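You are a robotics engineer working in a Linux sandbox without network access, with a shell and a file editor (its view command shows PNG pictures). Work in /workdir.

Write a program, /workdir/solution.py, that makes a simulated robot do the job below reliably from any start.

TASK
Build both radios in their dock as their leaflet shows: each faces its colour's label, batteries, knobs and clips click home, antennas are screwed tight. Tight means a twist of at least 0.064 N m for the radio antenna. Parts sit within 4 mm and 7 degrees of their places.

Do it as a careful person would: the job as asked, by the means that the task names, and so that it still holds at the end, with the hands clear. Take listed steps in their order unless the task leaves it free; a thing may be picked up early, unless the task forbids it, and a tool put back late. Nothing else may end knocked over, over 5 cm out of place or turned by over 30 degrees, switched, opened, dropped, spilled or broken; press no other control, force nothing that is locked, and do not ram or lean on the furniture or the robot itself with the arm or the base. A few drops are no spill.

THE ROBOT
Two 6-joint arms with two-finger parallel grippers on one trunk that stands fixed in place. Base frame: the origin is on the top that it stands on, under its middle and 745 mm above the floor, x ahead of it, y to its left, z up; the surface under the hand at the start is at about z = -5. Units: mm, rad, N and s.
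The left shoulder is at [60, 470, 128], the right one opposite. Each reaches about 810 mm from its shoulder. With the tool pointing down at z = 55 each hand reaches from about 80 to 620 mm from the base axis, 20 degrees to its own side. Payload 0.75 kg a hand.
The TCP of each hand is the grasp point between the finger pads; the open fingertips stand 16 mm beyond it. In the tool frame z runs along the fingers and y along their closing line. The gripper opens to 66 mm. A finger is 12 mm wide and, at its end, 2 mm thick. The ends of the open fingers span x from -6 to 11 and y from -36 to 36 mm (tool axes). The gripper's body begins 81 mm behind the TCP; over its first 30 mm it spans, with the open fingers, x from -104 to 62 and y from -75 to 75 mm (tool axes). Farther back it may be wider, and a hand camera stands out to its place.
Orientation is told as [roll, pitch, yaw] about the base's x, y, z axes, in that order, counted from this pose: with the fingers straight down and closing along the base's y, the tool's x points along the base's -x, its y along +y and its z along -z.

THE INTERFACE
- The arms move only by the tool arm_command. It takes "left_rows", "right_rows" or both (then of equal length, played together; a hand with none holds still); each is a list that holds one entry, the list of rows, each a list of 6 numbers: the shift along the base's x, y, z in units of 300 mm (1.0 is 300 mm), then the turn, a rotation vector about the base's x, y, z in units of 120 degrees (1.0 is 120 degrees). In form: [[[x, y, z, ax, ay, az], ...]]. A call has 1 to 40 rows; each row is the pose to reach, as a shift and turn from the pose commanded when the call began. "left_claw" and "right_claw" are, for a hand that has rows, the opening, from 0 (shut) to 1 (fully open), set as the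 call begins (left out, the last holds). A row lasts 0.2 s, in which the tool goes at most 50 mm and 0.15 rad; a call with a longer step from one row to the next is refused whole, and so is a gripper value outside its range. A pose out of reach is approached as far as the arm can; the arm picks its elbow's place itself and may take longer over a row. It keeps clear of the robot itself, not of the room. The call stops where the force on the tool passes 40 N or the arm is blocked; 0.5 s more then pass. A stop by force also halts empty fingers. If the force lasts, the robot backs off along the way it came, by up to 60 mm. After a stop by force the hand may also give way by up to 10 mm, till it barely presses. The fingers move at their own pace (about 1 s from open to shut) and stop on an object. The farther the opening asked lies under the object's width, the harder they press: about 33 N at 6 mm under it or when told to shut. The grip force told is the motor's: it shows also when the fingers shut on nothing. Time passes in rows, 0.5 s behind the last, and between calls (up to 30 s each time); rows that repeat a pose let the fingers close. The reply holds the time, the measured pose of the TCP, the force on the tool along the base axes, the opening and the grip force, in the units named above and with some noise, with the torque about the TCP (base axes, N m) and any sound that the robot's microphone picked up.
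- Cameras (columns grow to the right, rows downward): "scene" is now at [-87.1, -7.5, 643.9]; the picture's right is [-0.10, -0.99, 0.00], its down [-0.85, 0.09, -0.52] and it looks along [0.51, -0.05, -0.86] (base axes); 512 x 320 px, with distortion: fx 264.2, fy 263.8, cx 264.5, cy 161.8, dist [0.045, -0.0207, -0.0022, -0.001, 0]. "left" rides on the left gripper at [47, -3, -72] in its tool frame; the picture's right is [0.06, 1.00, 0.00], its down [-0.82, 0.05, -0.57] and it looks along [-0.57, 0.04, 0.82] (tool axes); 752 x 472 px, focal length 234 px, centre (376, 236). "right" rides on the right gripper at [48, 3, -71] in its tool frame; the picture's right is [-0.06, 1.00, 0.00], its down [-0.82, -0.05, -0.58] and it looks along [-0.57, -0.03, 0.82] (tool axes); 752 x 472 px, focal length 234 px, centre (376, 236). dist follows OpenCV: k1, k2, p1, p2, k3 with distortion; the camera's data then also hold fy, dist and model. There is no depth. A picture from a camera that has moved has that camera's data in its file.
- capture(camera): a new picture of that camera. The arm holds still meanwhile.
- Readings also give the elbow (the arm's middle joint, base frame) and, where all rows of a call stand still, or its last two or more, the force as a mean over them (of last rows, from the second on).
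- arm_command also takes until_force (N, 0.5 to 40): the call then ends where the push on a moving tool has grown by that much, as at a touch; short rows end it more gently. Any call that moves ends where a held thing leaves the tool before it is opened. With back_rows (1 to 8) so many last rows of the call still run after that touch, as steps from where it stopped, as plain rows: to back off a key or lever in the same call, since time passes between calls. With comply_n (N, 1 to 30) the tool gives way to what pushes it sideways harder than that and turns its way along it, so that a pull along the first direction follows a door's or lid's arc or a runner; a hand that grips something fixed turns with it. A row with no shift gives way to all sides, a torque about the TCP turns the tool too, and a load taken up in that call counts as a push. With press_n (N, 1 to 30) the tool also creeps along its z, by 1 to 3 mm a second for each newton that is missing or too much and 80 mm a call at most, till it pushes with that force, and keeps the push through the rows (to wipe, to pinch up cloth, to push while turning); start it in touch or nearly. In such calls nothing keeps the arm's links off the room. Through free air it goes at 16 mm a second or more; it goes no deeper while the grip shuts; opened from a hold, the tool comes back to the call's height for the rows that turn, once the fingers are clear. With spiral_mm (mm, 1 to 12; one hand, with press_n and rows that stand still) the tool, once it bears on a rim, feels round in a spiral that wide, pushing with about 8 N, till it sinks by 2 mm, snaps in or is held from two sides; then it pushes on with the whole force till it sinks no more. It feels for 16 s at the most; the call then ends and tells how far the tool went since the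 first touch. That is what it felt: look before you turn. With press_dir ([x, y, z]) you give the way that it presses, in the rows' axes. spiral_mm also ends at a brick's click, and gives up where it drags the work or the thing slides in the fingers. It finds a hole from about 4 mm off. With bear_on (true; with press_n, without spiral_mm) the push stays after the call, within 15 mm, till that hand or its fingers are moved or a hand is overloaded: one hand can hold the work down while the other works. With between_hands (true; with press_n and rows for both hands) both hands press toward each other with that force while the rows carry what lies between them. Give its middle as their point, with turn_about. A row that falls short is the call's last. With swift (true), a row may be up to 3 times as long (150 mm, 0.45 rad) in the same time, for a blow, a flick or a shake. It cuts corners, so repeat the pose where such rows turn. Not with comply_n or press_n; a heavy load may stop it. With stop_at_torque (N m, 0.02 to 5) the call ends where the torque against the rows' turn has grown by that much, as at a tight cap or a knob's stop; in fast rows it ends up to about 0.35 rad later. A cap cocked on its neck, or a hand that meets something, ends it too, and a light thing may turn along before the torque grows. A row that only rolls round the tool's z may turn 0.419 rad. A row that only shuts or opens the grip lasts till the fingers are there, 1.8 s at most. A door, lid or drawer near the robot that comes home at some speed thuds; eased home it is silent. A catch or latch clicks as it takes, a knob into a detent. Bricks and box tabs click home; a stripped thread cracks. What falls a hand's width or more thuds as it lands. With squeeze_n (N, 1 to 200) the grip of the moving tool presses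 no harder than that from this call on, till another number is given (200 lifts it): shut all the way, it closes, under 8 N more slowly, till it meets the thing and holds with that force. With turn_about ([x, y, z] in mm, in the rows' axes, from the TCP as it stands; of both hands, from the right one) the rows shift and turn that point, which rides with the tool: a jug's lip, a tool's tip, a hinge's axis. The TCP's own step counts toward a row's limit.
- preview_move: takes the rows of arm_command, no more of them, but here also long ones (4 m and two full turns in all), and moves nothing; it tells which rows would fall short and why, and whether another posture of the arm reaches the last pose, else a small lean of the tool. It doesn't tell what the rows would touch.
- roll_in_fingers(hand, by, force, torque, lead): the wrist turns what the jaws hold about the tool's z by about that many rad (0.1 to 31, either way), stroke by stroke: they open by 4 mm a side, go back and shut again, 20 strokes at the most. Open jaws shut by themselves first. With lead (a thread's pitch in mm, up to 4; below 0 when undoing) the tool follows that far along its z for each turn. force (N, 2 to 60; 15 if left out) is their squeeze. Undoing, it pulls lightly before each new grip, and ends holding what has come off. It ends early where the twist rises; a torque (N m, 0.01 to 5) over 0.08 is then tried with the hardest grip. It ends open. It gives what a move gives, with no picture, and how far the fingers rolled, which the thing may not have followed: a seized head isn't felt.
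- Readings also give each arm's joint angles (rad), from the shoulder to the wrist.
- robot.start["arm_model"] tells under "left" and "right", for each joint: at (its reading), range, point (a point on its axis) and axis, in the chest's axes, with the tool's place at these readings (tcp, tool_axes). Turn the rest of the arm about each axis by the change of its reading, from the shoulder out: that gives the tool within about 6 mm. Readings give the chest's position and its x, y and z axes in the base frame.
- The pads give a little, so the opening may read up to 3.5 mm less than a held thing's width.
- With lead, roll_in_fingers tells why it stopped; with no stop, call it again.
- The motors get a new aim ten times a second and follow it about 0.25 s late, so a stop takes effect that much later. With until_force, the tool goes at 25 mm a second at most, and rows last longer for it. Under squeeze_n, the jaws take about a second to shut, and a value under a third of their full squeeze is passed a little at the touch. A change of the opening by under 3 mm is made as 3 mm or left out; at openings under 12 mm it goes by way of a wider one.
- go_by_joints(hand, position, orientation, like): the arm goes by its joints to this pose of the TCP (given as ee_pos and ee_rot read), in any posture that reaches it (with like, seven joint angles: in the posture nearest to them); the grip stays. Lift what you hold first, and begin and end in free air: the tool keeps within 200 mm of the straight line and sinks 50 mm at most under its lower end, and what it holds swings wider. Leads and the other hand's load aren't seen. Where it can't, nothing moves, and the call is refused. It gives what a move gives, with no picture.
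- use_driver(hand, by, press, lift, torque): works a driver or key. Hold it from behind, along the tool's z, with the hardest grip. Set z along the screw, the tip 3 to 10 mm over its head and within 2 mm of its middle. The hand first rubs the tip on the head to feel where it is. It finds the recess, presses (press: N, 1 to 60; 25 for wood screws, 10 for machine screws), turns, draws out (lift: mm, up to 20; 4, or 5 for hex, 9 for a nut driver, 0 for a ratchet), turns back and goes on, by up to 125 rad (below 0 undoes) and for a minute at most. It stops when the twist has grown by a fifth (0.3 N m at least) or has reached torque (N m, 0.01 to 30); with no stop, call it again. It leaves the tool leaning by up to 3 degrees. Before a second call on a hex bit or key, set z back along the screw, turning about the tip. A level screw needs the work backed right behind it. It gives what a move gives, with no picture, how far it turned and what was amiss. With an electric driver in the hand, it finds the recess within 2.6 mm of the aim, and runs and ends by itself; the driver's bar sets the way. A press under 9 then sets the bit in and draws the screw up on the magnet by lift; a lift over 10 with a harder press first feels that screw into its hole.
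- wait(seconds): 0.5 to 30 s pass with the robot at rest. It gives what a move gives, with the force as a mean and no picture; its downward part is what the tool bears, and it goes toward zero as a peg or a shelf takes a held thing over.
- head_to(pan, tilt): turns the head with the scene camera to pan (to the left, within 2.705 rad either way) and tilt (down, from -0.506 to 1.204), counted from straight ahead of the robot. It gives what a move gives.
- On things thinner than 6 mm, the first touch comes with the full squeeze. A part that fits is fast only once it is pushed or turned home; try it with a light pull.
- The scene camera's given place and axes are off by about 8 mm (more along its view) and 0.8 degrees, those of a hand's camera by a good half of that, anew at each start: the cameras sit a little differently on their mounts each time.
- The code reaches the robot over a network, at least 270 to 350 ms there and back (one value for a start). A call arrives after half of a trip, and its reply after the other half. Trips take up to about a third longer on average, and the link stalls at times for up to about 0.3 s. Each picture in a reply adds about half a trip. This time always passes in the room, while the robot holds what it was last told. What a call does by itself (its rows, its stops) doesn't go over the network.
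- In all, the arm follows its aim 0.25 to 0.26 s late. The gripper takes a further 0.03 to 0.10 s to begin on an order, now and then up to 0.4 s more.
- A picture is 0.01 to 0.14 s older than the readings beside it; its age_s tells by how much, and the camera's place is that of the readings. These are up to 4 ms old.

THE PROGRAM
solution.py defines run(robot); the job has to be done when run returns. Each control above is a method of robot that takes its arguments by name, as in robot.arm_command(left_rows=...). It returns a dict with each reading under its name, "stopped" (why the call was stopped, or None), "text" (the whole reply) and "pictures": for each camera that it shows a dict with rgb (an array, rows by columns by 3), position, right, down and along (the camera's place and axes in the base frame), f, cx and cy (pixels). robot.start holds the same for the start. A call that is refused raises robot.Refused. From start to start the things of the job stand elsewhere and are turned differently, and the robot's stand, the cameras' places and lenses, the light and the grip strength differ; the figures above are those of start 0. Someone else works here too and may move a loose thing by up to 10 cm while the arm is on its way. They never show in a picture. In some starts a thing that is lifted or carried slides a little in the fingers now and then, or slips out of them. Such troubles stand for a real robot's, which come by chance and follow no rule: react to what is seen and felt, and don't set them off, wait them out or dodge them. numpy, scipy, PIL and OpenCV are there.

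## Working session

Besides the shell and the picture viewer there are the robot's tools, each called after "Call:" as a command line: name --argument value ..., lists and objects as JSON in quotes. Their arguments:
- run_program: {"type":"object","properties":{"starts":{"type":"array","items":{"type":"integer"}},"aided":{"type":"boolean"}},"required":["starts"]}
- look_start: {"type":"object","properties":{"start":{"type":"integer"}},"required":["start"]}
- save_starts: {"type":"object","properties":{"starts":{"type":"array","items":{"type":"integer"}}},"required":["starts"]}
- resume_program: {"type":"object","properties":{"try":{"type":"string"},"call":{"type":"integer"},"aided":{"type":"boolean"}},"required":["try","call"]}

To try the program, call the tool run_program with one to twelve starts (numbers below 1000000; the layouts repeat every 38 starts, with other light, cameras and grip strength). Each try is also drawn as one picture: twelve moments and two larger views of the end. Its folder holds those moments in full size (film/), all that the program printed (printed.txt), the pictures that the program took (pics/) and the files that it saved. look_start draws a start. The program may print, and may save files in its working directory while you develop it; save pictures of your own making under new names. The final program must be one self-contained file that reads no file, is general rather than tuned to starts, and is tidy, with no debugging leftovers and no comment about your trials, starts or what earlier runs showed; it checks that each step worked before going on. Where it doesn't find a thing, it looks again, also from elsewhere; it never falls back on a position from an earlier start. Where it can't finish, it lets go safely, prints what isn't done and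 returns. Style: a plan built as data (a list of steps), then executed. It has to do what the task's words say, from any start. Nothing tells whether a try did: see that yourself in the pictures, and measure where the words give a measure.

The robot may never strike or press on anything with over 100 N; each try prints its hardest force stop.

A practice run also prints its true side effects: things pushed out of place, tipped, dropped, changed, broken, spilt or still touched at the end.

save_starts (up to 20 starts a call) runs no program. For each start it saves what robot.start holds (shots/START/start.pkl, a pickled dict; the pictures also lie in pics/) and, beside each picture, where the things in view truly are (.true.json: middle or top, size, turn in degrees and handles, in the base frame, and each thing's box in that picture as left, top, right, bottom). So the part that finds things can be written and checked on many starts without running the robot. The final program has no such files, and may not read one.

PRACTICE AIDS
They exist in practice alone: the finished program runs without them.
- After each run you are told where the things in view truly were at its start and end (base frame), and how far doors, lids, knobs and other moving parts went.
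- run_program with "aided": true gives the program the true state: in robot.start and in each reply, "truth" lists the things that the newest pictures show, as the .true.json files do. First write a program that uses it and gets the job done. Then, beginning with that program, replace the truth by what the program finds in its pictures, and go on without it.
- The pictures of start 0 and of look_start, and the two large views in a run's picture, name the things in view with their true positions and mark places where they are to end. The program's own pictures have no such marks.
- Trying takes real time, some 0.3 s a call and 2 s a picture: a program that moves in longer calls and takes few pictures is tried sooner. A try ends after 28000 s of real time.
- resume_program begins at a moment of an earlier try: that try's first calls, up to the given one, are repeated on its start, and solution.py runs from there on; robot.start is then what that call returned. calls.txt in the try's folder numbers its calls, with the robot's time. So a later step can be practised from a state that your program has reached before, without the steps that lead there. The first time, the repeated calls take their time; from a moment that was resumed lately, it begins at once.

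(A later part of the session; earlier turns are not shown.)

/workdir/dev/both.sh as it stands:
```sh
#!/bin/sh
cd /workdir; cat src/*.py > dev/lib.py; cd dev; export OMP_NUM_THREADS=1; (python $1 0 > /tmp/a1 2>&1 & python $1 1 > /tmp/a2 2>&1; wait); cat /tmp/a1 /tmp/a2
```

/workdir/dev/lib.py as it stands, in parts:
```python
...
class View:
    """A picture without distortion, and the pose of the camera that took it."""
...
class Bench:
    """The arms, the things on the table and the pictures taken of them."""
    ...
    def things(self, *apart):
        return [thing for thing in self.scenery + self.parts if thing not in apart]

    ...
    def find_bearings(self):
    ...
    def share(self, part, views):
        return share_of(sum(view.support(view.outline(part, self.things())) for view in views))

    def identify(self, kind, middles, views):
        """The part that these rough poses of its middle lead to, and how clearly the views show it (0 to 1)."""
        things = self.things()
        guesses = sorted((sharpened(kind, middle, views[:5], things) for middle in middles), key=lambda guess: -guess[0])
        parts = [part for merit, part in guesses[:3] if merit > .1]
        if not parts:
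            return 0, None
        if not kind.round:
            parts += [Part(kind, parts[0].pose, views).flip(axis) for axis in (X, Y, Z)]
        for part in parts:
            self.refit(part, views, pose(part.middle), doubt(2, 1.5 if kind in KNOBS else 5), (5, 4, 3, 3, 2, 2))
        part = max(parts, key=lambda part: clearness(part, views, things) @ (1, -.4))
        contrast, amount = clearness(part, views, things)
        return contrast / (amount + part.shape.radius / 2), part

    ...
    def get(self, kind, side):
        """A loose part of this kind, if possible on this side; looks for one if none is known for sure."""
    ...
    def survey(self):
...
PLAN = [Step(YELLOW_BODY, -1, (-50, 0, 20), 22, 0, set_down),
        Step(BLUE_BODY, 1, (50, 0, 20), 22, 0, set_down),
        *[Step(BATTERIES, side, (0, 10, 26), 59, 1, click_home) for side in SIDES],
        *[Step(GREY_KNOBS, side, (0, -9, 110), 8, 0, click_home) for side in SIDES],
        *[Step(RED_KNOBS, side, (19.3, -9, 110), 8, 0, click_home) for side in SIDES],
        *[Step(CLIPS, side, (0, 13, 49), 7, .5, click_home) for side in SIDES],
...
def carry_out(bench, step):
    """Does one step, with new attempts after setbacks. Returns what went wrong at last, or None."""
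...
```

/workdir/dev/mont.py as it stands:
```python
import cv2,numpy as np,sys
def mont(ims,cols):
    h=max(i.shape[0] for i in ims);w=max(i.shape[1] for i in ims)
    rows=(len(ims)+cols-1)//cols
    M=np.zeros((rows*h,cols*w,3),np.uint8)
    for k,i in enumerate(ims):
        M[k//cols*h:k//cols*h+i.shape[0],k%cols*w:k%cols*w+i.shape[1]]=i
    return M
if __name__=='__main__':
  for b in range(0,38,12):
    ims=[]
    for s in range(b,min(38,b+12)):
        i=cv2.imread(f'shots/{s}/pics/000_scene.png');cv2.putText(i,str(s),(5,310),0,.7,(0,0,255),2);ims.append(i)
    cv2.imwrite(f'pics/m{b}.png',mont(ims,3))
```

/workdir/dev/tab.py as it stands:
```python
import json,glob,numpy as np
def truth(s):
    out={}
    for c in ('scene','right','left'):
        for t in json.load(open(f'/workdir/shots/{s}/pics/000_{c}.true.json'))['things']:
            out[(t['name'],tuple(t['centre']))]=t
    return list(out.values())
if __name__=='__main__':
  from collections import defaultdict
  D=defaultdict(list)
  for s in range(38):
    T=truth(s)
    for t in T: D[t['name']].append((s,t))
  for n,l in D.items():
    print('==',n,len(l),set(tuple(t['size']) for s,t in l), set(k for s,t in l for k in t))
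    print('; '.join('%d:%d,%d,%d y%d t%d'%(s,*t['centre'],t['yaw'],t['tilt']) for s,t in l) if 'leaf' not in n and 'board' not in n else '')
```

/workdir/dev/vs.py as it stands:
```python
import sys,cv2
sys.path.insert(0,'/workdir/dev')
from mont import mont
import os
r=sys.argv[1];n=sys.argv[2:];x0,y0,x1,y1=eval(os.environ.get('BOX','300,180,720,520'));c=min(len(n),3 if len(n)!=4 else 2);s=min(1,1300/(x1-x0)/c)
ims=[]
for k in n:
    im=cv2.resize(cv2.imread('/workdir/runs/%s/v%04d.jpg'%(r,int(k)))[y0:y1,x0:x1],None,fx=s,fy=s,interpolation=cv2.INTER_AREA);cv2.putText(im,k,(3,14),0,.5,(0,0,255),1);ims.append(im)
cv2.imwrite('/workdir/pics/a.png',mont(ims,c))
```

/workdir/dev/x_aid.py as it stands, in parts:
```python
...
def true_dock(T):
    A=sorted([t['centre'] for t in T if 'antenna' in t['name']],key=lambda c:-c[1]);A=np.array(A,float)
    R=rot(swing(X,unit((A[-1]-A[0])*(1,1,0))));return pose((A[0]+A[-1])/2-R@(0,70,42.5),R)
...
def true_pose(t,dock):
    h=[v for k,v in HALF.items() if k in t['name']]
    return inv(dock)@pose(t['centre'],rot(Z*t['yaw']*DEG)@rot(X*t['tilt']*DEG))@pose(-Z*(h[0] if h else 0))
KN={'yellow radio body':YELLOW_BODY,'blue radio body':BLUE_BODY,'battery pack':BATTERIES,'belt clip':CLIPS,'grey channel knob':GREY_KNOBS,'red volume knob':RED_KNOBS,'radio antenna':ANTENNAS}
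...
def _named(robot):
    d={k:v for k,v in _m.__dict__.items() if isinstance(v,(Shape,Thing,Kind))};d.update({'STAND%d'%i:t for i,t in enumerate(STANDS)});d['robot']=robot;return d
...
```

```bash
cd /workdir; grep -v "^saved\|^trim\|parked\|  confirm" runs/025_start5/trace.txt | cut -c1-170 | awk '/== grey knob/{p=1} p||/found|!!|cpu/'
```

```text
  found yellow body (-219.4 117.4 60.3) 0.57/0.84 tilt 1 err 2.6
  found blue body (190.1 92.5 59) 0.62/0.85 tilt 1 err 1.0
  found red knob (-25 90.6 7) 0.79/0.98 tilt 9 hole -1.17 err 1.8
  found red knob (-143.3 -122.8 -2) 0.76/0.77 tilt 60 hole -0.12 err 2.2
  found battery (20.6 110.5 6.7) 0.83/0.94 tilt 89 err 0.9
  found antenna (-346.2 69.3 40.7) 0.81/0.92 tilt 1 err 2.2
  found clip (357.3 20.7 4) 0.80/0.87 tilt 72 err 0.8
  found clip (-99.8 112.1 0.7) 0.79/0.89 tilt 73 err 2.8
  found battery (301 91.2 38.4) 0.71/0.94 tilt 1 err 0.4
  found antenna (-415.4 -183.9 -7.1) 0.62/0.80 tilt 90 err 268.1
  found grey knob (-292.5 102.3 6) 0.76/0.63 tilt 92 hole -0.06 err 2.4
  found grey knob (352.8 -95.7 6.7) 0.73/0.61 tilt 90 hole -0.05 err 0.5
cpu 46.19
  found yellow body (-219.4 117.6 59.8) 0.67/0.85 tilt 0 err 2.2
cpu 51.76
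cpu 52.72
cpu 57.58
cpu 58.41
  found grey knob (-291.7 102.8 6.5) 0.81/0.56 tilt 88 hole -0.23 err 1.4
== grey knob -1 left 31.79 (-175 -70 -0.4) (0 0 1) lean [28, 60] (14.8, 26.8, 2.0)
  #194 grey knob 0.60 true (-299.1 96.7 6.1) err (-0.8 -0.7 0.1) tilt 90/88
  gripped 13.1 (-0.6 0 -0.1 -0.1 -0.3 0)
  #204 grey knob 0.83 moved (0.3 0.1 -0.1 -0.1 1.2 0.2) true (-175 -68.7 39.5) err (0.8 0.2 1) tilt 2/1
== grey knob -1 left 8.38 last (0 0 1) lean [0, 1] (14.8, 26.8, 0.0)
  #212 grey knob 0.49 true (-176.6 -72.8 -0.5) err (1.4 1.9 0.2) tilt 0/0
  gripped 13.3 (0.7 0 -2.9 0 0.2 0)
  #221 grey knob 0.97 moved (-0.1 0.1 -1.1 0.2 -0.6 0) true (-47.8 -5.8 159.5) err (0.8 -0.6 1) tilt 0/1
  #221 yellow body 0.86 true (-51 -1.6 19.5) err (0.2 0.1 0.6) tilt 0/0
  #223 grey knob 0.97 moved (-0.1 0 -0.4 0.1 -2.3 0) true (-54.7 -9.7 142.5) err (0.7 -0.3 2) tilt 1/2
  #223 yellow body 0.80 true (-51 -1.6 19.5) err (0.2 0 0.7) tilt 0/0
  entered (-0.6 -1.2 8.5) (2.4 -2.3 11.5)
  entered (-0.5 -1.1 8.5) (-0.6 1 8.4)
  entered (0.5 0.2 8.6) (1.2 -1.1 16.3)
  entered (0.2 0.3 8.4) (-0.2 -1.1 14.7)
  entered (2.9 2 2.7) (0.3 -0.7 4.1)
  lowered (2.7 0.4 2 0.6 -0.5 -0.2) (2.8 -7.2 7.3)
  [239 arm_command] heard: snap
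  pressed 12 snap (2.5 0 0.9 1.4 0.2 -0.6) (0.6 -3.6 11.7)
  #243 grey knob 0.62 true (-48.5 -8 129.5) err (-2.8 -1.8 0.8) tilt 0/0
cpu 61.79
  found grey knob (353.8 -95.1 7) 0.78/0.79 tilt 89 hole -0.03 err 1.0
== grey knob 1 right 48.18 (314.4 107.2 7.3) (1 0.3 0) lean [1, 0] (14.8, 26.8, 1.5)
  #253 grey knob 0.65 true (342.5 -91.8 6.3) err (0.6 -0.5 0.7) tilt 90/89
  gripped 13.1 (-0.7 0 -0.5 -0.1 0 0)
  #260 grey knob 0.99 moved (0.2 0 -2.3 0 0.7 -0.1) true (314.5 106.1 39.2) err (0.1 0.5 1.1) tilt 89/88
== grey knob 1 right 29.56 (175 -70 -0.4) (0 0 1) lean [30, 60] (14.8, 26.8, 1.5)
  #271 grey knob 0.95 true (313.6 106 6.5) err (0.6 0.6 0.8) tilt 90/90
  gripped 13.3 (0.3 0 -0.9 0.1 -0.1 0)
  #283 grey knob 0.87 moved (-0.3 0 -0.3 0.1 0.5 -0.1) true (173.6 -70.9 33.5) err (0 -0.1 1.1) tilt 1/1
== grey knob 1 right 8.29 last (0 0 1) lean [0, 0] (14.8, 26.8, 0.0)
  #291 grey knob 1.00 true (177.7 -70.1 -0.5) err (-0.2 0.5 0.2) tilt 0/0
  gripped 13.1 (0.9 0 0.6 0 -0.1 0)
  #299 grey knob 0.97 moved (-0.1 0 -0.6 0.1 -0.8 0) true (50.1 -8.1 161.5) err (-0.5 1.2 -0.6) tilt 1/1
  #299 blue body 0.71 true (50.2 -0.5 19.5) err (-0.2 0.5 0.5) tilt 0/1
  #301 grey knob 0.93 moved (0 0 -0.1 0.1 0.3 0) true (51.4 -9 143.5) err (-0.3 1.4 0.3) tilt 1/0
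  #301 blue body 0.71 true (50.1 -0.6 19.5) err (0.1 0.5 0.5) tilt 0/1
  entered (-0.7 -1 7.2) (2.6 1.4 11)
  entered (-1.3 -0.8 7.2) (0.7 1.5 13.8)
  entered (-0.6 -0.4 4.8) (1.3 2.2 2.7)
  lowered (-0.8 -0.2 0.4 0 -0.2 0.2) (0.1 1 4.1)
  pressed 12  (-0.4 -0.1 0.2 0.1 -0.2 0.2) (3 5.4 14)
  [308 arm_command] heard: snap
  pressed 20 snap (-0.3 -0.7 -0.8 0.6 0 0.5) (3.6 6.9 19.8)
  #312 grey knob 0.51 true (51.4 -9 129.5) err (-1.7 0.8 0.6) tilt 0/1
cpu 67.43
  found red knob (-142.7 -121.5 -1.9) 0.85/0.97 tilt 90 hole -0.12 err 1.9
== red knob -1 left 31.36 (-175 -70 -0.3) (0 0 1) lean [30, 60] (14.2, 26.2, 1.5)
  #321 red knob 1.00 true (-143.9 -112.7 -3.5) err (1 -0.5 1.5) tilt 90/90
  gripped 13.3 (0.8 0 -1.1 0 -0.1 0)
  #331 red knob 0.90 moved (-0.8 0 -0.3 0 -0.1 0) true (-173 -69.3 34) err (0.7 -1.4 0) tilt 0/0
== red knob -1 left 10.14 last (0 0 1) lean [0, 1] (14.2, 26.2, 0.0)
  #339 red knob 1.00 true (-175.9 -70.7 0) err (0.3 -1 -0.3) tilt 0/0
  gripped 13.1 (0.2 0 -0.1 0 -0.3 0)
  #347 red knob 0.86 moved (0 0 -0.5 0.1 0.1 0) true (-32.3 -9.1 161) err (0.2 0.1 0.1) tilt 1/1
  #347 yellow body 0.54 true (-49.5 0.5 19.5) err (-0.9 -1.7 0.7) tilt 0/1
  #349 red knob 0.64 moved (0 0 0 0 0.1 0) true (-31.4 -7.9 142) err (0.4 -0.5 0.5) tilt 1/1
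  #349 yellow body 0.54 true (-49.5 0.3 19.5) err (-0.6 -1.6 0.7) tilt 0/1
  entered (0.8 0.7 1) (5.4 -10.7 2.2)
  lowered (0.3 0.4 0.9 0.5 -0.3 0.2) (5.4 -9.2 5.1)
  pressed 12  (-0.6 0.3 0.5 1.1 0.2 -0.3) (-1.8 1.6 8.3)
  [353 arm_command] heard: snap
  pressed 20 snap (0.1 0 -0.6 1.5 0.8 -0.6) (-1.2 -1.7 14.9)
  #357 red knob 0.60 true (-31.2 -8.9 130) err (0.1 -0.1 0.2) tilt 0/1
cpu 71.07
== red knob 1 right 29.56 (275 -30 -0.3) (0 0 1) lean [8, 15] (14.2, 26.2, 1.5)
  #360 red knob 0.97 true (-25 90.9 0.1) err (0.2 1.5 -1.6) tilt 0/9
  gripped 13.1 (-1.4 0 0.1 -0.5 0.2 0)
  #370 red knob 1.00 moved (0 0 0.6 -0.1 7.9 0) true (278.5 -29 44.1) err (-0.3 0.2 -0.6) tilt 8/8
== red knob 1 right 9.68 last (0 0 1) lean [0, 1] (14.2, 26.2, 0.0)
  #379 red knob 1.00 true (276.6 -31 0) err (-0.4 0.3 -0.3) tilt 0/0
  gripped 13.6 (-0.8 0 -0.6 0.5 0.4 0)
  #387 red knob 1.00 moved (0.1 0 0 0 1.2 0) true (67.4 -10 162) err (0.6 1.6 -0.3) tilt 0/1
  #387 blue body 0.58 true (50.2 -0.5 19.5) err (-0.5 0.1 0.6) tilt 0/1
  #389 red knob 1.00 moved (0 0 -0.1 0 0.7 0) true (68.3 -8.9 144) err (0.8 1.6 -1) tilt 1/1
  #389 blue body 0.58 true (50.1 -0.6 19.5) err (-0.3 0.1 0.6) tilt 0/1
  entered (-1.6 0.2 1.7) (0.3 0 2)
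  lowered (-1.5 0.2 1.6 0.1 0.2 -0.2) (0.7 3.4 1.6)
  pressed 12  (-1.1 0.2 -0.3 0.2 0.3 -0.2) (1.9 3.3 15)
  pressed 20  (-1.2 0.3 -0.4 0.5 0.3 -0.1) (-1.8 -1 19.8)
  [396 arm_command] heard: snap
  pressed 28 snap (-0.7 0.1 -2.9 0.4 0.1 0.1) (2.6 5.1 26.8)
  #400 red knob 1.00 true (68.6 -9.9 130) err (-0.1 1.5 0) tilt 0/1
cpu 72.9
== clip -1 left 60.54 (-143.8 -18.4 -7.4) (-0.9 0.2 0.3) lean [2, 3] (30, 42, 2.0)
  #403 clip 0.77 true (-124.2 91 -6.4) err (-0.1 0.4 -2.7) tilt 72/73
  gripped 29.0 (-1.6 0 -1.1 -0.3 -0.8 0)
  #416 clip 1.00 moved (0.5 0.2 -3 -0.1 -0.4 0.7) true (-140.7 -15.5 44.3) err (0.1 -0.4 1.5) tilt 70/71
== clip -1 left 41.21 (-325 -28 7) (0 0 1) lean [42, 30] (30, 42, 0.5)
  #424 clip 0.96 true (-144.1 -16.5 -6.9) err (0.5 -0.2 -0.3) tilt 72/72
  gripped 28.8 (1.1 0 0.4 0.2 0.1 0)
  #436 clip 0.97 moved (0.7 0.1 -1.6 0.2 2.4 0) true (-323.1 -19.1 42.5) err (-0.6 -2.2 1.6) tilt 1/2
== clip -1 left 22.46 last (0 0 1) lean [0, 1] (30, 42, 3.0)
  #446 clip 1.00 true (-325.3 -26.4 6.5) err (-0.5 -0.1 0.6) tilt 0/0
  gripped 29.0 (0.4 0 0.1 0 0.1 0)
  #453 clip 1.00 moved (0.1 0.1 -1.2 -0.2 0.1 0.1) true (-49.9 18.7 98.5) err (-0.1 -0.6 1.3) tilt 0/1
  #453 yellow body 0.69 true (-50.4 -0.6 19.5) err (0 -0.4 0.6) tilt 0/1
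  #455 clip 0.93 moved (-0.2 0 0.3 0 -0.5 0.1) true (-49.4 17.1 80.5) err (0.6 -0.3 0.3) tilt 0/0
  #455 yellow body 0.74 true (-50.5 -0.5 19.5) err (0 -0.3 0.6) tilt 0/0
  entered (-0.4 0.5 1.8) (4.9 -7.4 4.6)
  lowered (-0.2 0.2 1.9 0.4 0.2 -0.1) (5.7 -8.5 5.8)
  pressed 12  (-0.9 0.6 1.7 0.9 0.3 0.1) (-0.3 -2.2 11.4)
  pressed 20  (-1 0.3 1.4 1.3 0.8 -0.5) (2.4 -5.9 18.6)
  [461 arm_command] heard: snap
  pressed 28 snap (-0.4 0.1 0.4 1.7 1 -0.5) (2.9 -9.1 25.3)
  #465 clip 0.71 true (-50.9 11.8 69.5) err (-0.1 0.2 -0.2) tilt 0/0
cpu 76.54
== clip 1 right 41.24 (325 -32 7) (0 0 1) lean [27, 45] (30, 42, 0.5)
  #468 clip 1.00 true (372.1 -8.6 -6.8) err (0.5 1 0.5) tilt 72/72
  gripped 29.0 (0.6 0 -1.6 0.1 -0.4 0)
  #476 clip 0.93 moved (0.3 0.1 0.3 -0.2 -0.2 0.2) true (323.9 -42.6 40.5) err (-0.3 0.1 1.8) tilt 1/1
== clip 1 right 21.93 last (0 0 1) lean [0, 1] (30, 42, 3.0)
  #484 clip 0.97 true (323.1 -31.3 6.5) err (0.9 0.1 0.6) tilt 0/0
  gripped 29.0 (0 0 1 0.1 0 0)
  #492 clip 1.00 moved (0.5 0 -1.1 -0.1 -0.4 0.1) true (51.6 21.4 99.5) err (-0.4 0.5 -0.5) tilt 1/0
  #492 blue body 0.75 true (49.1 -0.6 19.5) err (0.1 0.2 0.6) tilt 0/1
  #494 clip 0.95 moved (0 0.1 0 0.1 0.3 0) true (48.1 15.5 87.5) err (-0.4 0 0) tilt 1/1
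  #494 blue body 0.77 true (49 -0.5 19.5) err (0 0 0.6) tilt 0/0
  entered (-2.9 1 1.6) (0.6 1 1.7)
  lowered (-2 0.5 1.5 0.3 0.5 0.1) (3.1 4.8 4.4)
  pressed 12  (-1.2 0.9 0.9 0.6 0.2 0) (-2.5 -3.7 12.9)
  [500 arm_command] heard: snap
  pressed 20 snap (-0.9 1 0.2 0.6 0.1 0) (-2 -2.6 21.6)
  #504 clip 0.73 true (48.7 12.7 69.5) err (-0.1 0.3 -0.3) tilt 0/0
cpu 78.72
  found antenna (-393.4 -180.9 -7.3) 0.60/0.84 tilt 90 err 260.4
!! there is no way to take the antenna
!! there is no way to take the antenna
```

View /workdir/runs/025_start5/film.png

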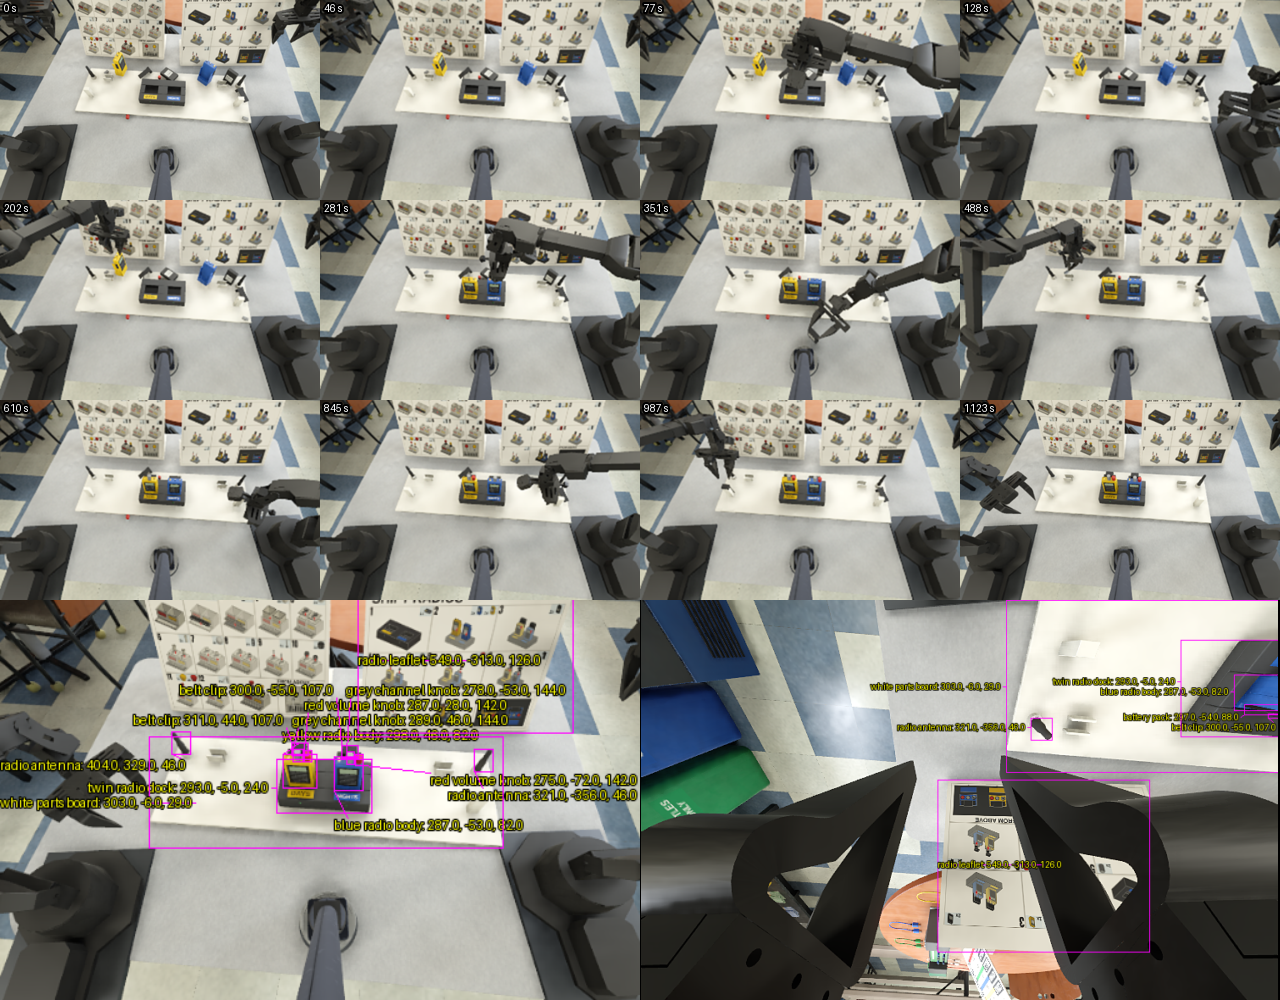

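```bash
cd /workdir; grep -v "^saved\|^trim" runs/025_start2/trace.txt | cut -c1-190 | awk '/== grey knob/{p=1} p||/found|!!/'; ls -la --time-style=full-iso runs/025_start*/state0.pkl runs/025_start*/log.pkl; grep -h confirm runs/025_start5/trace.txt | tr '\n' ' '
```

```text
  found yellow body (-223.2 -13.8 59) 0.77/0.98 tilt 1 err 1.4
  found blue body (343.4 -98.6 59.4) 0.72/0.96 tilt 1 err 1.3
  found red knob (-307.7 -118.1 -1.9) 0.79/0.97 tilt 3 hole -0.65 err 1.0
  found red knob (290.6 116.9 8.7) 0.57/0.88 tilt 9 hole -0.33 err 0.8
  found battery (158.4 -28.5 8.3) 0.88/1.00 tilt 90 err 0.9
  found battery (-179.7 -83.7 8.1) 0.88/1.00 tilt 90 err 0.8
  found clip (-298.5 7 3.7) 0.86/1.00 tilt 72 err 0.9
  found antenna (345.1 70.2 41.5) 0.83/0.98 tilt 1 err 1.1
  found antenna (-345.9 69.6 42.2) 0.81/0.96 tilt 1 err 0.7
  found clip (152.5 138.7 -2.3) 0.53/0.62 tilt 80 err 5.0
  found grey knob (-373.9 30.7 7.7) 0.76/0.88 tilt 87 hole -0.03 err 1.5
  found grey knob (16 -85.2 6.5) 0.75/0.86 tilt 88 hole 0.06 err 0.5
!! the right arm was stopped on its way: stopped in row 20 (right hand): the held thing left the tool; the commanded pose is now the measured one
  found battery (197.4 -168 -2.2) 0.83/1.00 tilt 90 err 0.4
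  found grey knob (-374 30.8 7.4) 0.75/0.67 tilt 91 hole -0.31 err 1.4
== grey knob -1 left 50.42 (-234.5 -4.5 7.3) (0.9 -0.5 0) lean [1, 0] (22, 34, 2.5)
  #214 grey knob 0.76 true (-381.5 37.4 6.7) err (-0.8 0.1 0.9) tilt 90/91
  confirm 0.8 33.53 -0.27
  gripped 21.5 (0.2 0 -1.8 0 0 0)
  #221 grey knob 0.99 moved (-0.3 0 -1.6 -0.1 0 0.2) true (-234.4 -4.2 43.5) err (-0.1 -0.7 2) tilt 90/90
  parked (-0.2 -0.3 1.2 -0.1 0.2 0.2) (0.7 -2.4 16.5)
== grey knob -1 left 29.94 (-175 -70 -0.4) (0 0 1) lean [30, 60] (14.8, 26.8, 1.5)
  #231 grey knob 0.96 true (-234.4 -4.4 6.5) err (-0.4 -0.3 0.8) tilt 90/90
  confirm 0.96 33.52 0.0
  gripped 13.3 (0.2 0 -1 -0.1 0.1 0)
  #238 grey knob 0.94 moved (-0.2 0 -0.2 -0.1 0.6 0.1) true (-173.6 -68.8 37.5) err (0.5 -0.7 0.4) tilt 1/1
  parked (-1.5 -1.7 0.1 -0.1 0.1 0.3) (0 2.5 10.5)
== grey knob -1 left 8.57 last (0 0 1) lean [0, 0] (14.8, 26.8, 0.0)
  #246 grey knob 0.33 true (-177.3 -71.9 -0.5) err (1.3 0.8 0.2) tilt 0/0
  confirm 0.95 27.82 -0.8
!! the grey knob is not where it was
  found grey knob (16.1 -85.2 6.1) 0.79/0.84 tilt 89 hole 0.05 err 0.6
== grey knob -1 left 32.72 (-175 -70 -0.4) (0 0 1) lean [46, 45] (14.8, 26.8, 3.0)
  #257 grey knob 0.38 true (22.2 -75.7 6.6) err (-0.5 -0.1 -0.4) tilt 90/91
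  confirm 0.56 25.73 0.64
!! the grey knob is not where it was
-rw-r--r-- 1 agent agent  68128104 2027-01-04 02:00:47.007964838 +0000 runs/025_start2/log.pkl
-rw-r--r-- 1 agent agent 194848039 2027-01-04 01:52:29.875943870 +0000 runs/025_start2/state0.pkl
-rw-r--r-- 1 agent agent 106494293 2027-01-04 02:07:50.255982690 +0000 runs/025_start5/log.pkl
-rw-r--r-- 1 agent agent 185264082 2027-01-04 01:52:24.351943637 +0000 runs/025_start5/state0.pkl
  confirm 0.56 139.98    confirm 0.79 105.93    confirm 0.89 195.46    confirm 0.95 201.26    confirm 0.9 76.78    confirm 0.75 73.05    confirm 0.92 34.99 -0.23   confirm 0.77 28.26 -0.82   confirm 0.93 35.12 -0.0   confirm 0.96 35.44 0.0   confirm 0.89 27.53 -0.81   confirm 0.93 29.15 -0.11   confirm 0.78 26.16 -0.79   confirm 0.88 22.48 -1.89   confirm 0.79 25.39 -0.81   confirm 0.9 103.5    confirm 0.92 56.01    confirm 0.96 49.14    confirm 0.95 90.25    confirm 0.96 50.84  
```

```bash
cd /workdir; BOX=380,200,620,440 python dev/vs.py 025_start2 214 246 257; cp pics/a.png pics/b.png;  BOX=380,200,620,440 python dev/vs.py 025_start5 194 212 243 312 347 387; python -c "
import cv2,numpy as np
cv2.imwrite('pics/a.png',cv2.resize(np.vstack([cv2.imread('pics/b.png'),cv2.imread('pics/a.png')]),None,fx=1.6,fy=1.6))"
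```

```text
(no output)
```

View /workdir/pics/a.png

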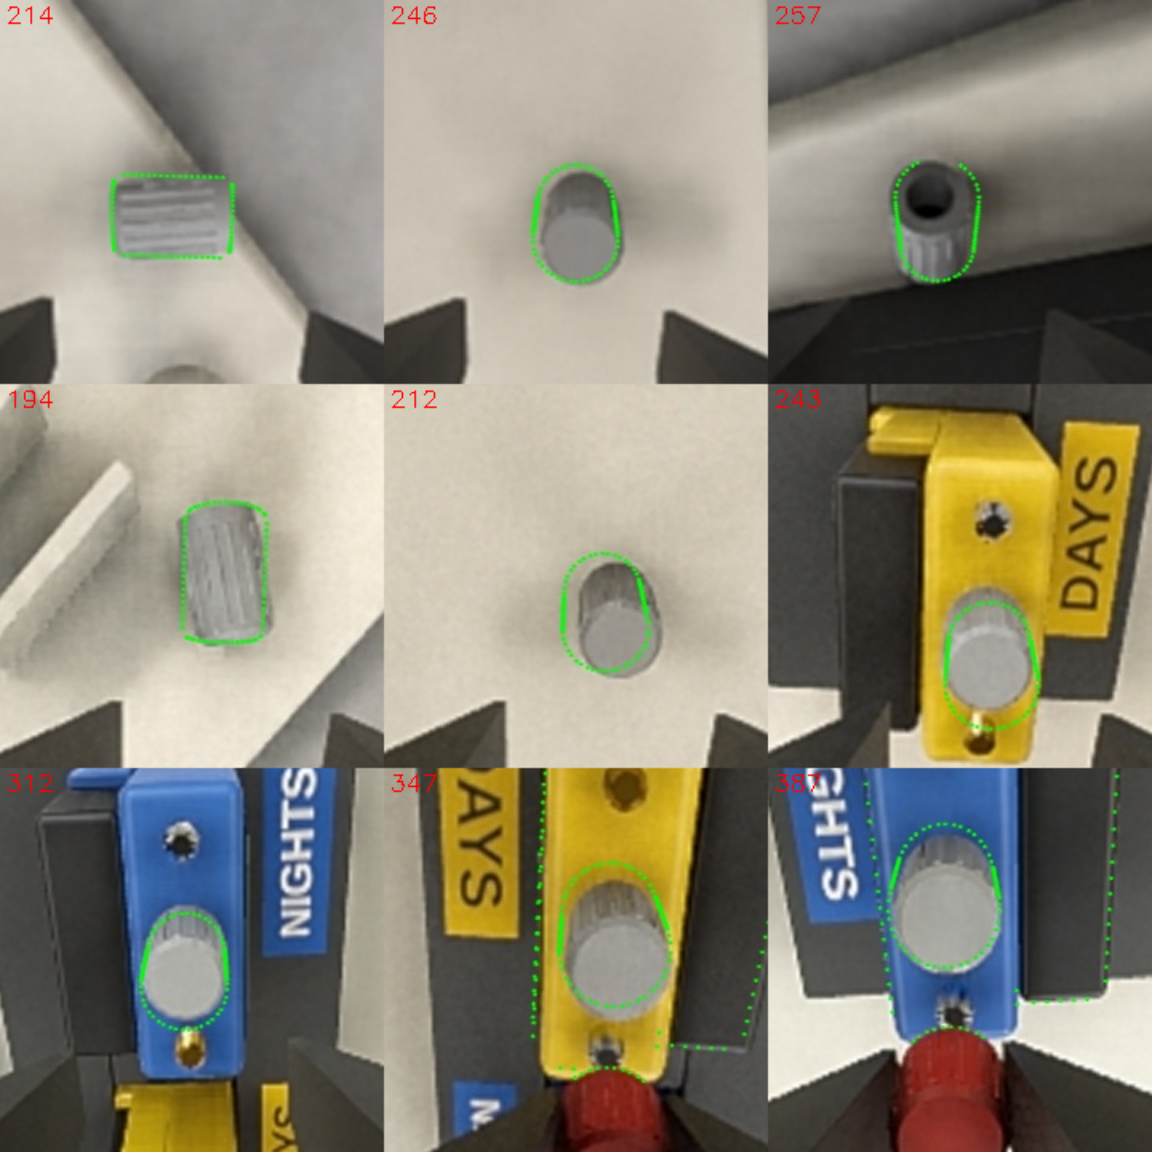

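```bash
cd /workdir; rm -f runs/025_start2/state{1,2,3}.pkl runs/025_start5/state{1,2,3,5,7,9}.pkl; rm -rf runs/0{04,05,06,07,08,09,10,11,13,14,15,16,17,18,19,20,22,23}_*; rm -f runs/021_start4/state*; cd dev; cat >> tools.py <<'EOF'
class Replay:
    class Refused(Exception):pass
    def __init__(s,run):s.L=pickle.load(open(f'/workdir/runs/{run}/log.pkl','rb'));s.start=s.L[0][2];s.i=0
    def __getattr__(s,n):
        def f(**kw):
            s.i+=1;assert s.L[s.i][0]==n,(s.i,n,s.L[s.i][0]);return s.L[s.i][2]
        return f
def _gs(v):return {k:x for k,x in v.__dict__.items() if k not in('tone','white')}|{'blurred':{}}
View.__getstate__=_gs
def dump(o,f):
    ids={id(v):k for k,v in _named(0).items()}
    class P(pickle.Pickler):
        def persistent_id(s,o):return 'robot' if isinstance(o,(Replay,)) else ids.get(id(o))
    with open(f,'wb') as h:P(h).dump(o)
def load(f):
    class U(pickle.Unpickler):
        def persistent_load(s,k):return None if k=='robot' else _named(0)[k]
    return U(open(f,'rb')).load()
lib.trace=lib.debug_view=lib.debug_guess=lib.debug_truth=lambda *a:0
EOF
cat >> x_aid.py <<'EOF'
def _gs(v):return {k:x for k,x in v.__dict__.items() if k not in('tone','white')}|{'blurred':{}}
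View.__getstate__=_gs
EOF
cat > t_rec.py <<'EOF'
from tools import *
import copy
run=['025_start5','025_start2'][int(sys.argv[1])];r=Replay(run);C=[];old=Bench.refit
def rec(self,part,views,pivot,spread,reaches=(7,5,3,2,2)):
    who=sys._getframe(1).f_code.co_name
    if who!='identify':
        held=any(a.load is part for a in self.arms)
        if not(held and C and C[-1]['n']==r.i):
            T=[t for t in r.L[r.i][2].get('truth') or [] if KN.get(t['name']) is part.kind]
            C.append(dict(n=r.i,who='held' if held else who,part=copy.copy(part),views=list(views),pivot=pivot.copy(),spread=spread,things=[copy.copy(t) for t in self.things(part)],T=T,arm=copy.copy(views[-1].arm)))
            for t in C[-1]['things']+[C[-1]['part']]:t.views=[]
            s=old(self,part,views,pivot,spread,reaches);C[-1].update(share=self.share(part,views[-1:]),pose=part.pose);return s
    return old(self,part,views,pivot,spread,reaches)
Bench.refit=rec
try:
    b=Bench(r,[s.kind for s in PLAN]);b.find_bearings();b.survey()
    for st in PLAN:
        if carry_out(b,st):break
except Exception as e:print('ended',repr(e))
D=true_dock([t for n,kw,o in r.L[:50] for t in o.get('truth') or []])
for c in C:c['T']=[true_pose(t,D) for t in c['T']]
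print(r.i,len(C));dump(C,'/tmp/cases_%s.pkl'%run)
EOF
sh both.sh t_rec.py; ls -la /tmp/cases*
```

```text
511 84
257 35
-rw-r--r-- 1 agent agent  70701686 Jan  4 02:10 /tmp/cases_025_start2.pkl
-rw-r--r-- 1 agent agent 118709204 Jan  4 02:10 /tmp/cases_025_start5.pkl
```

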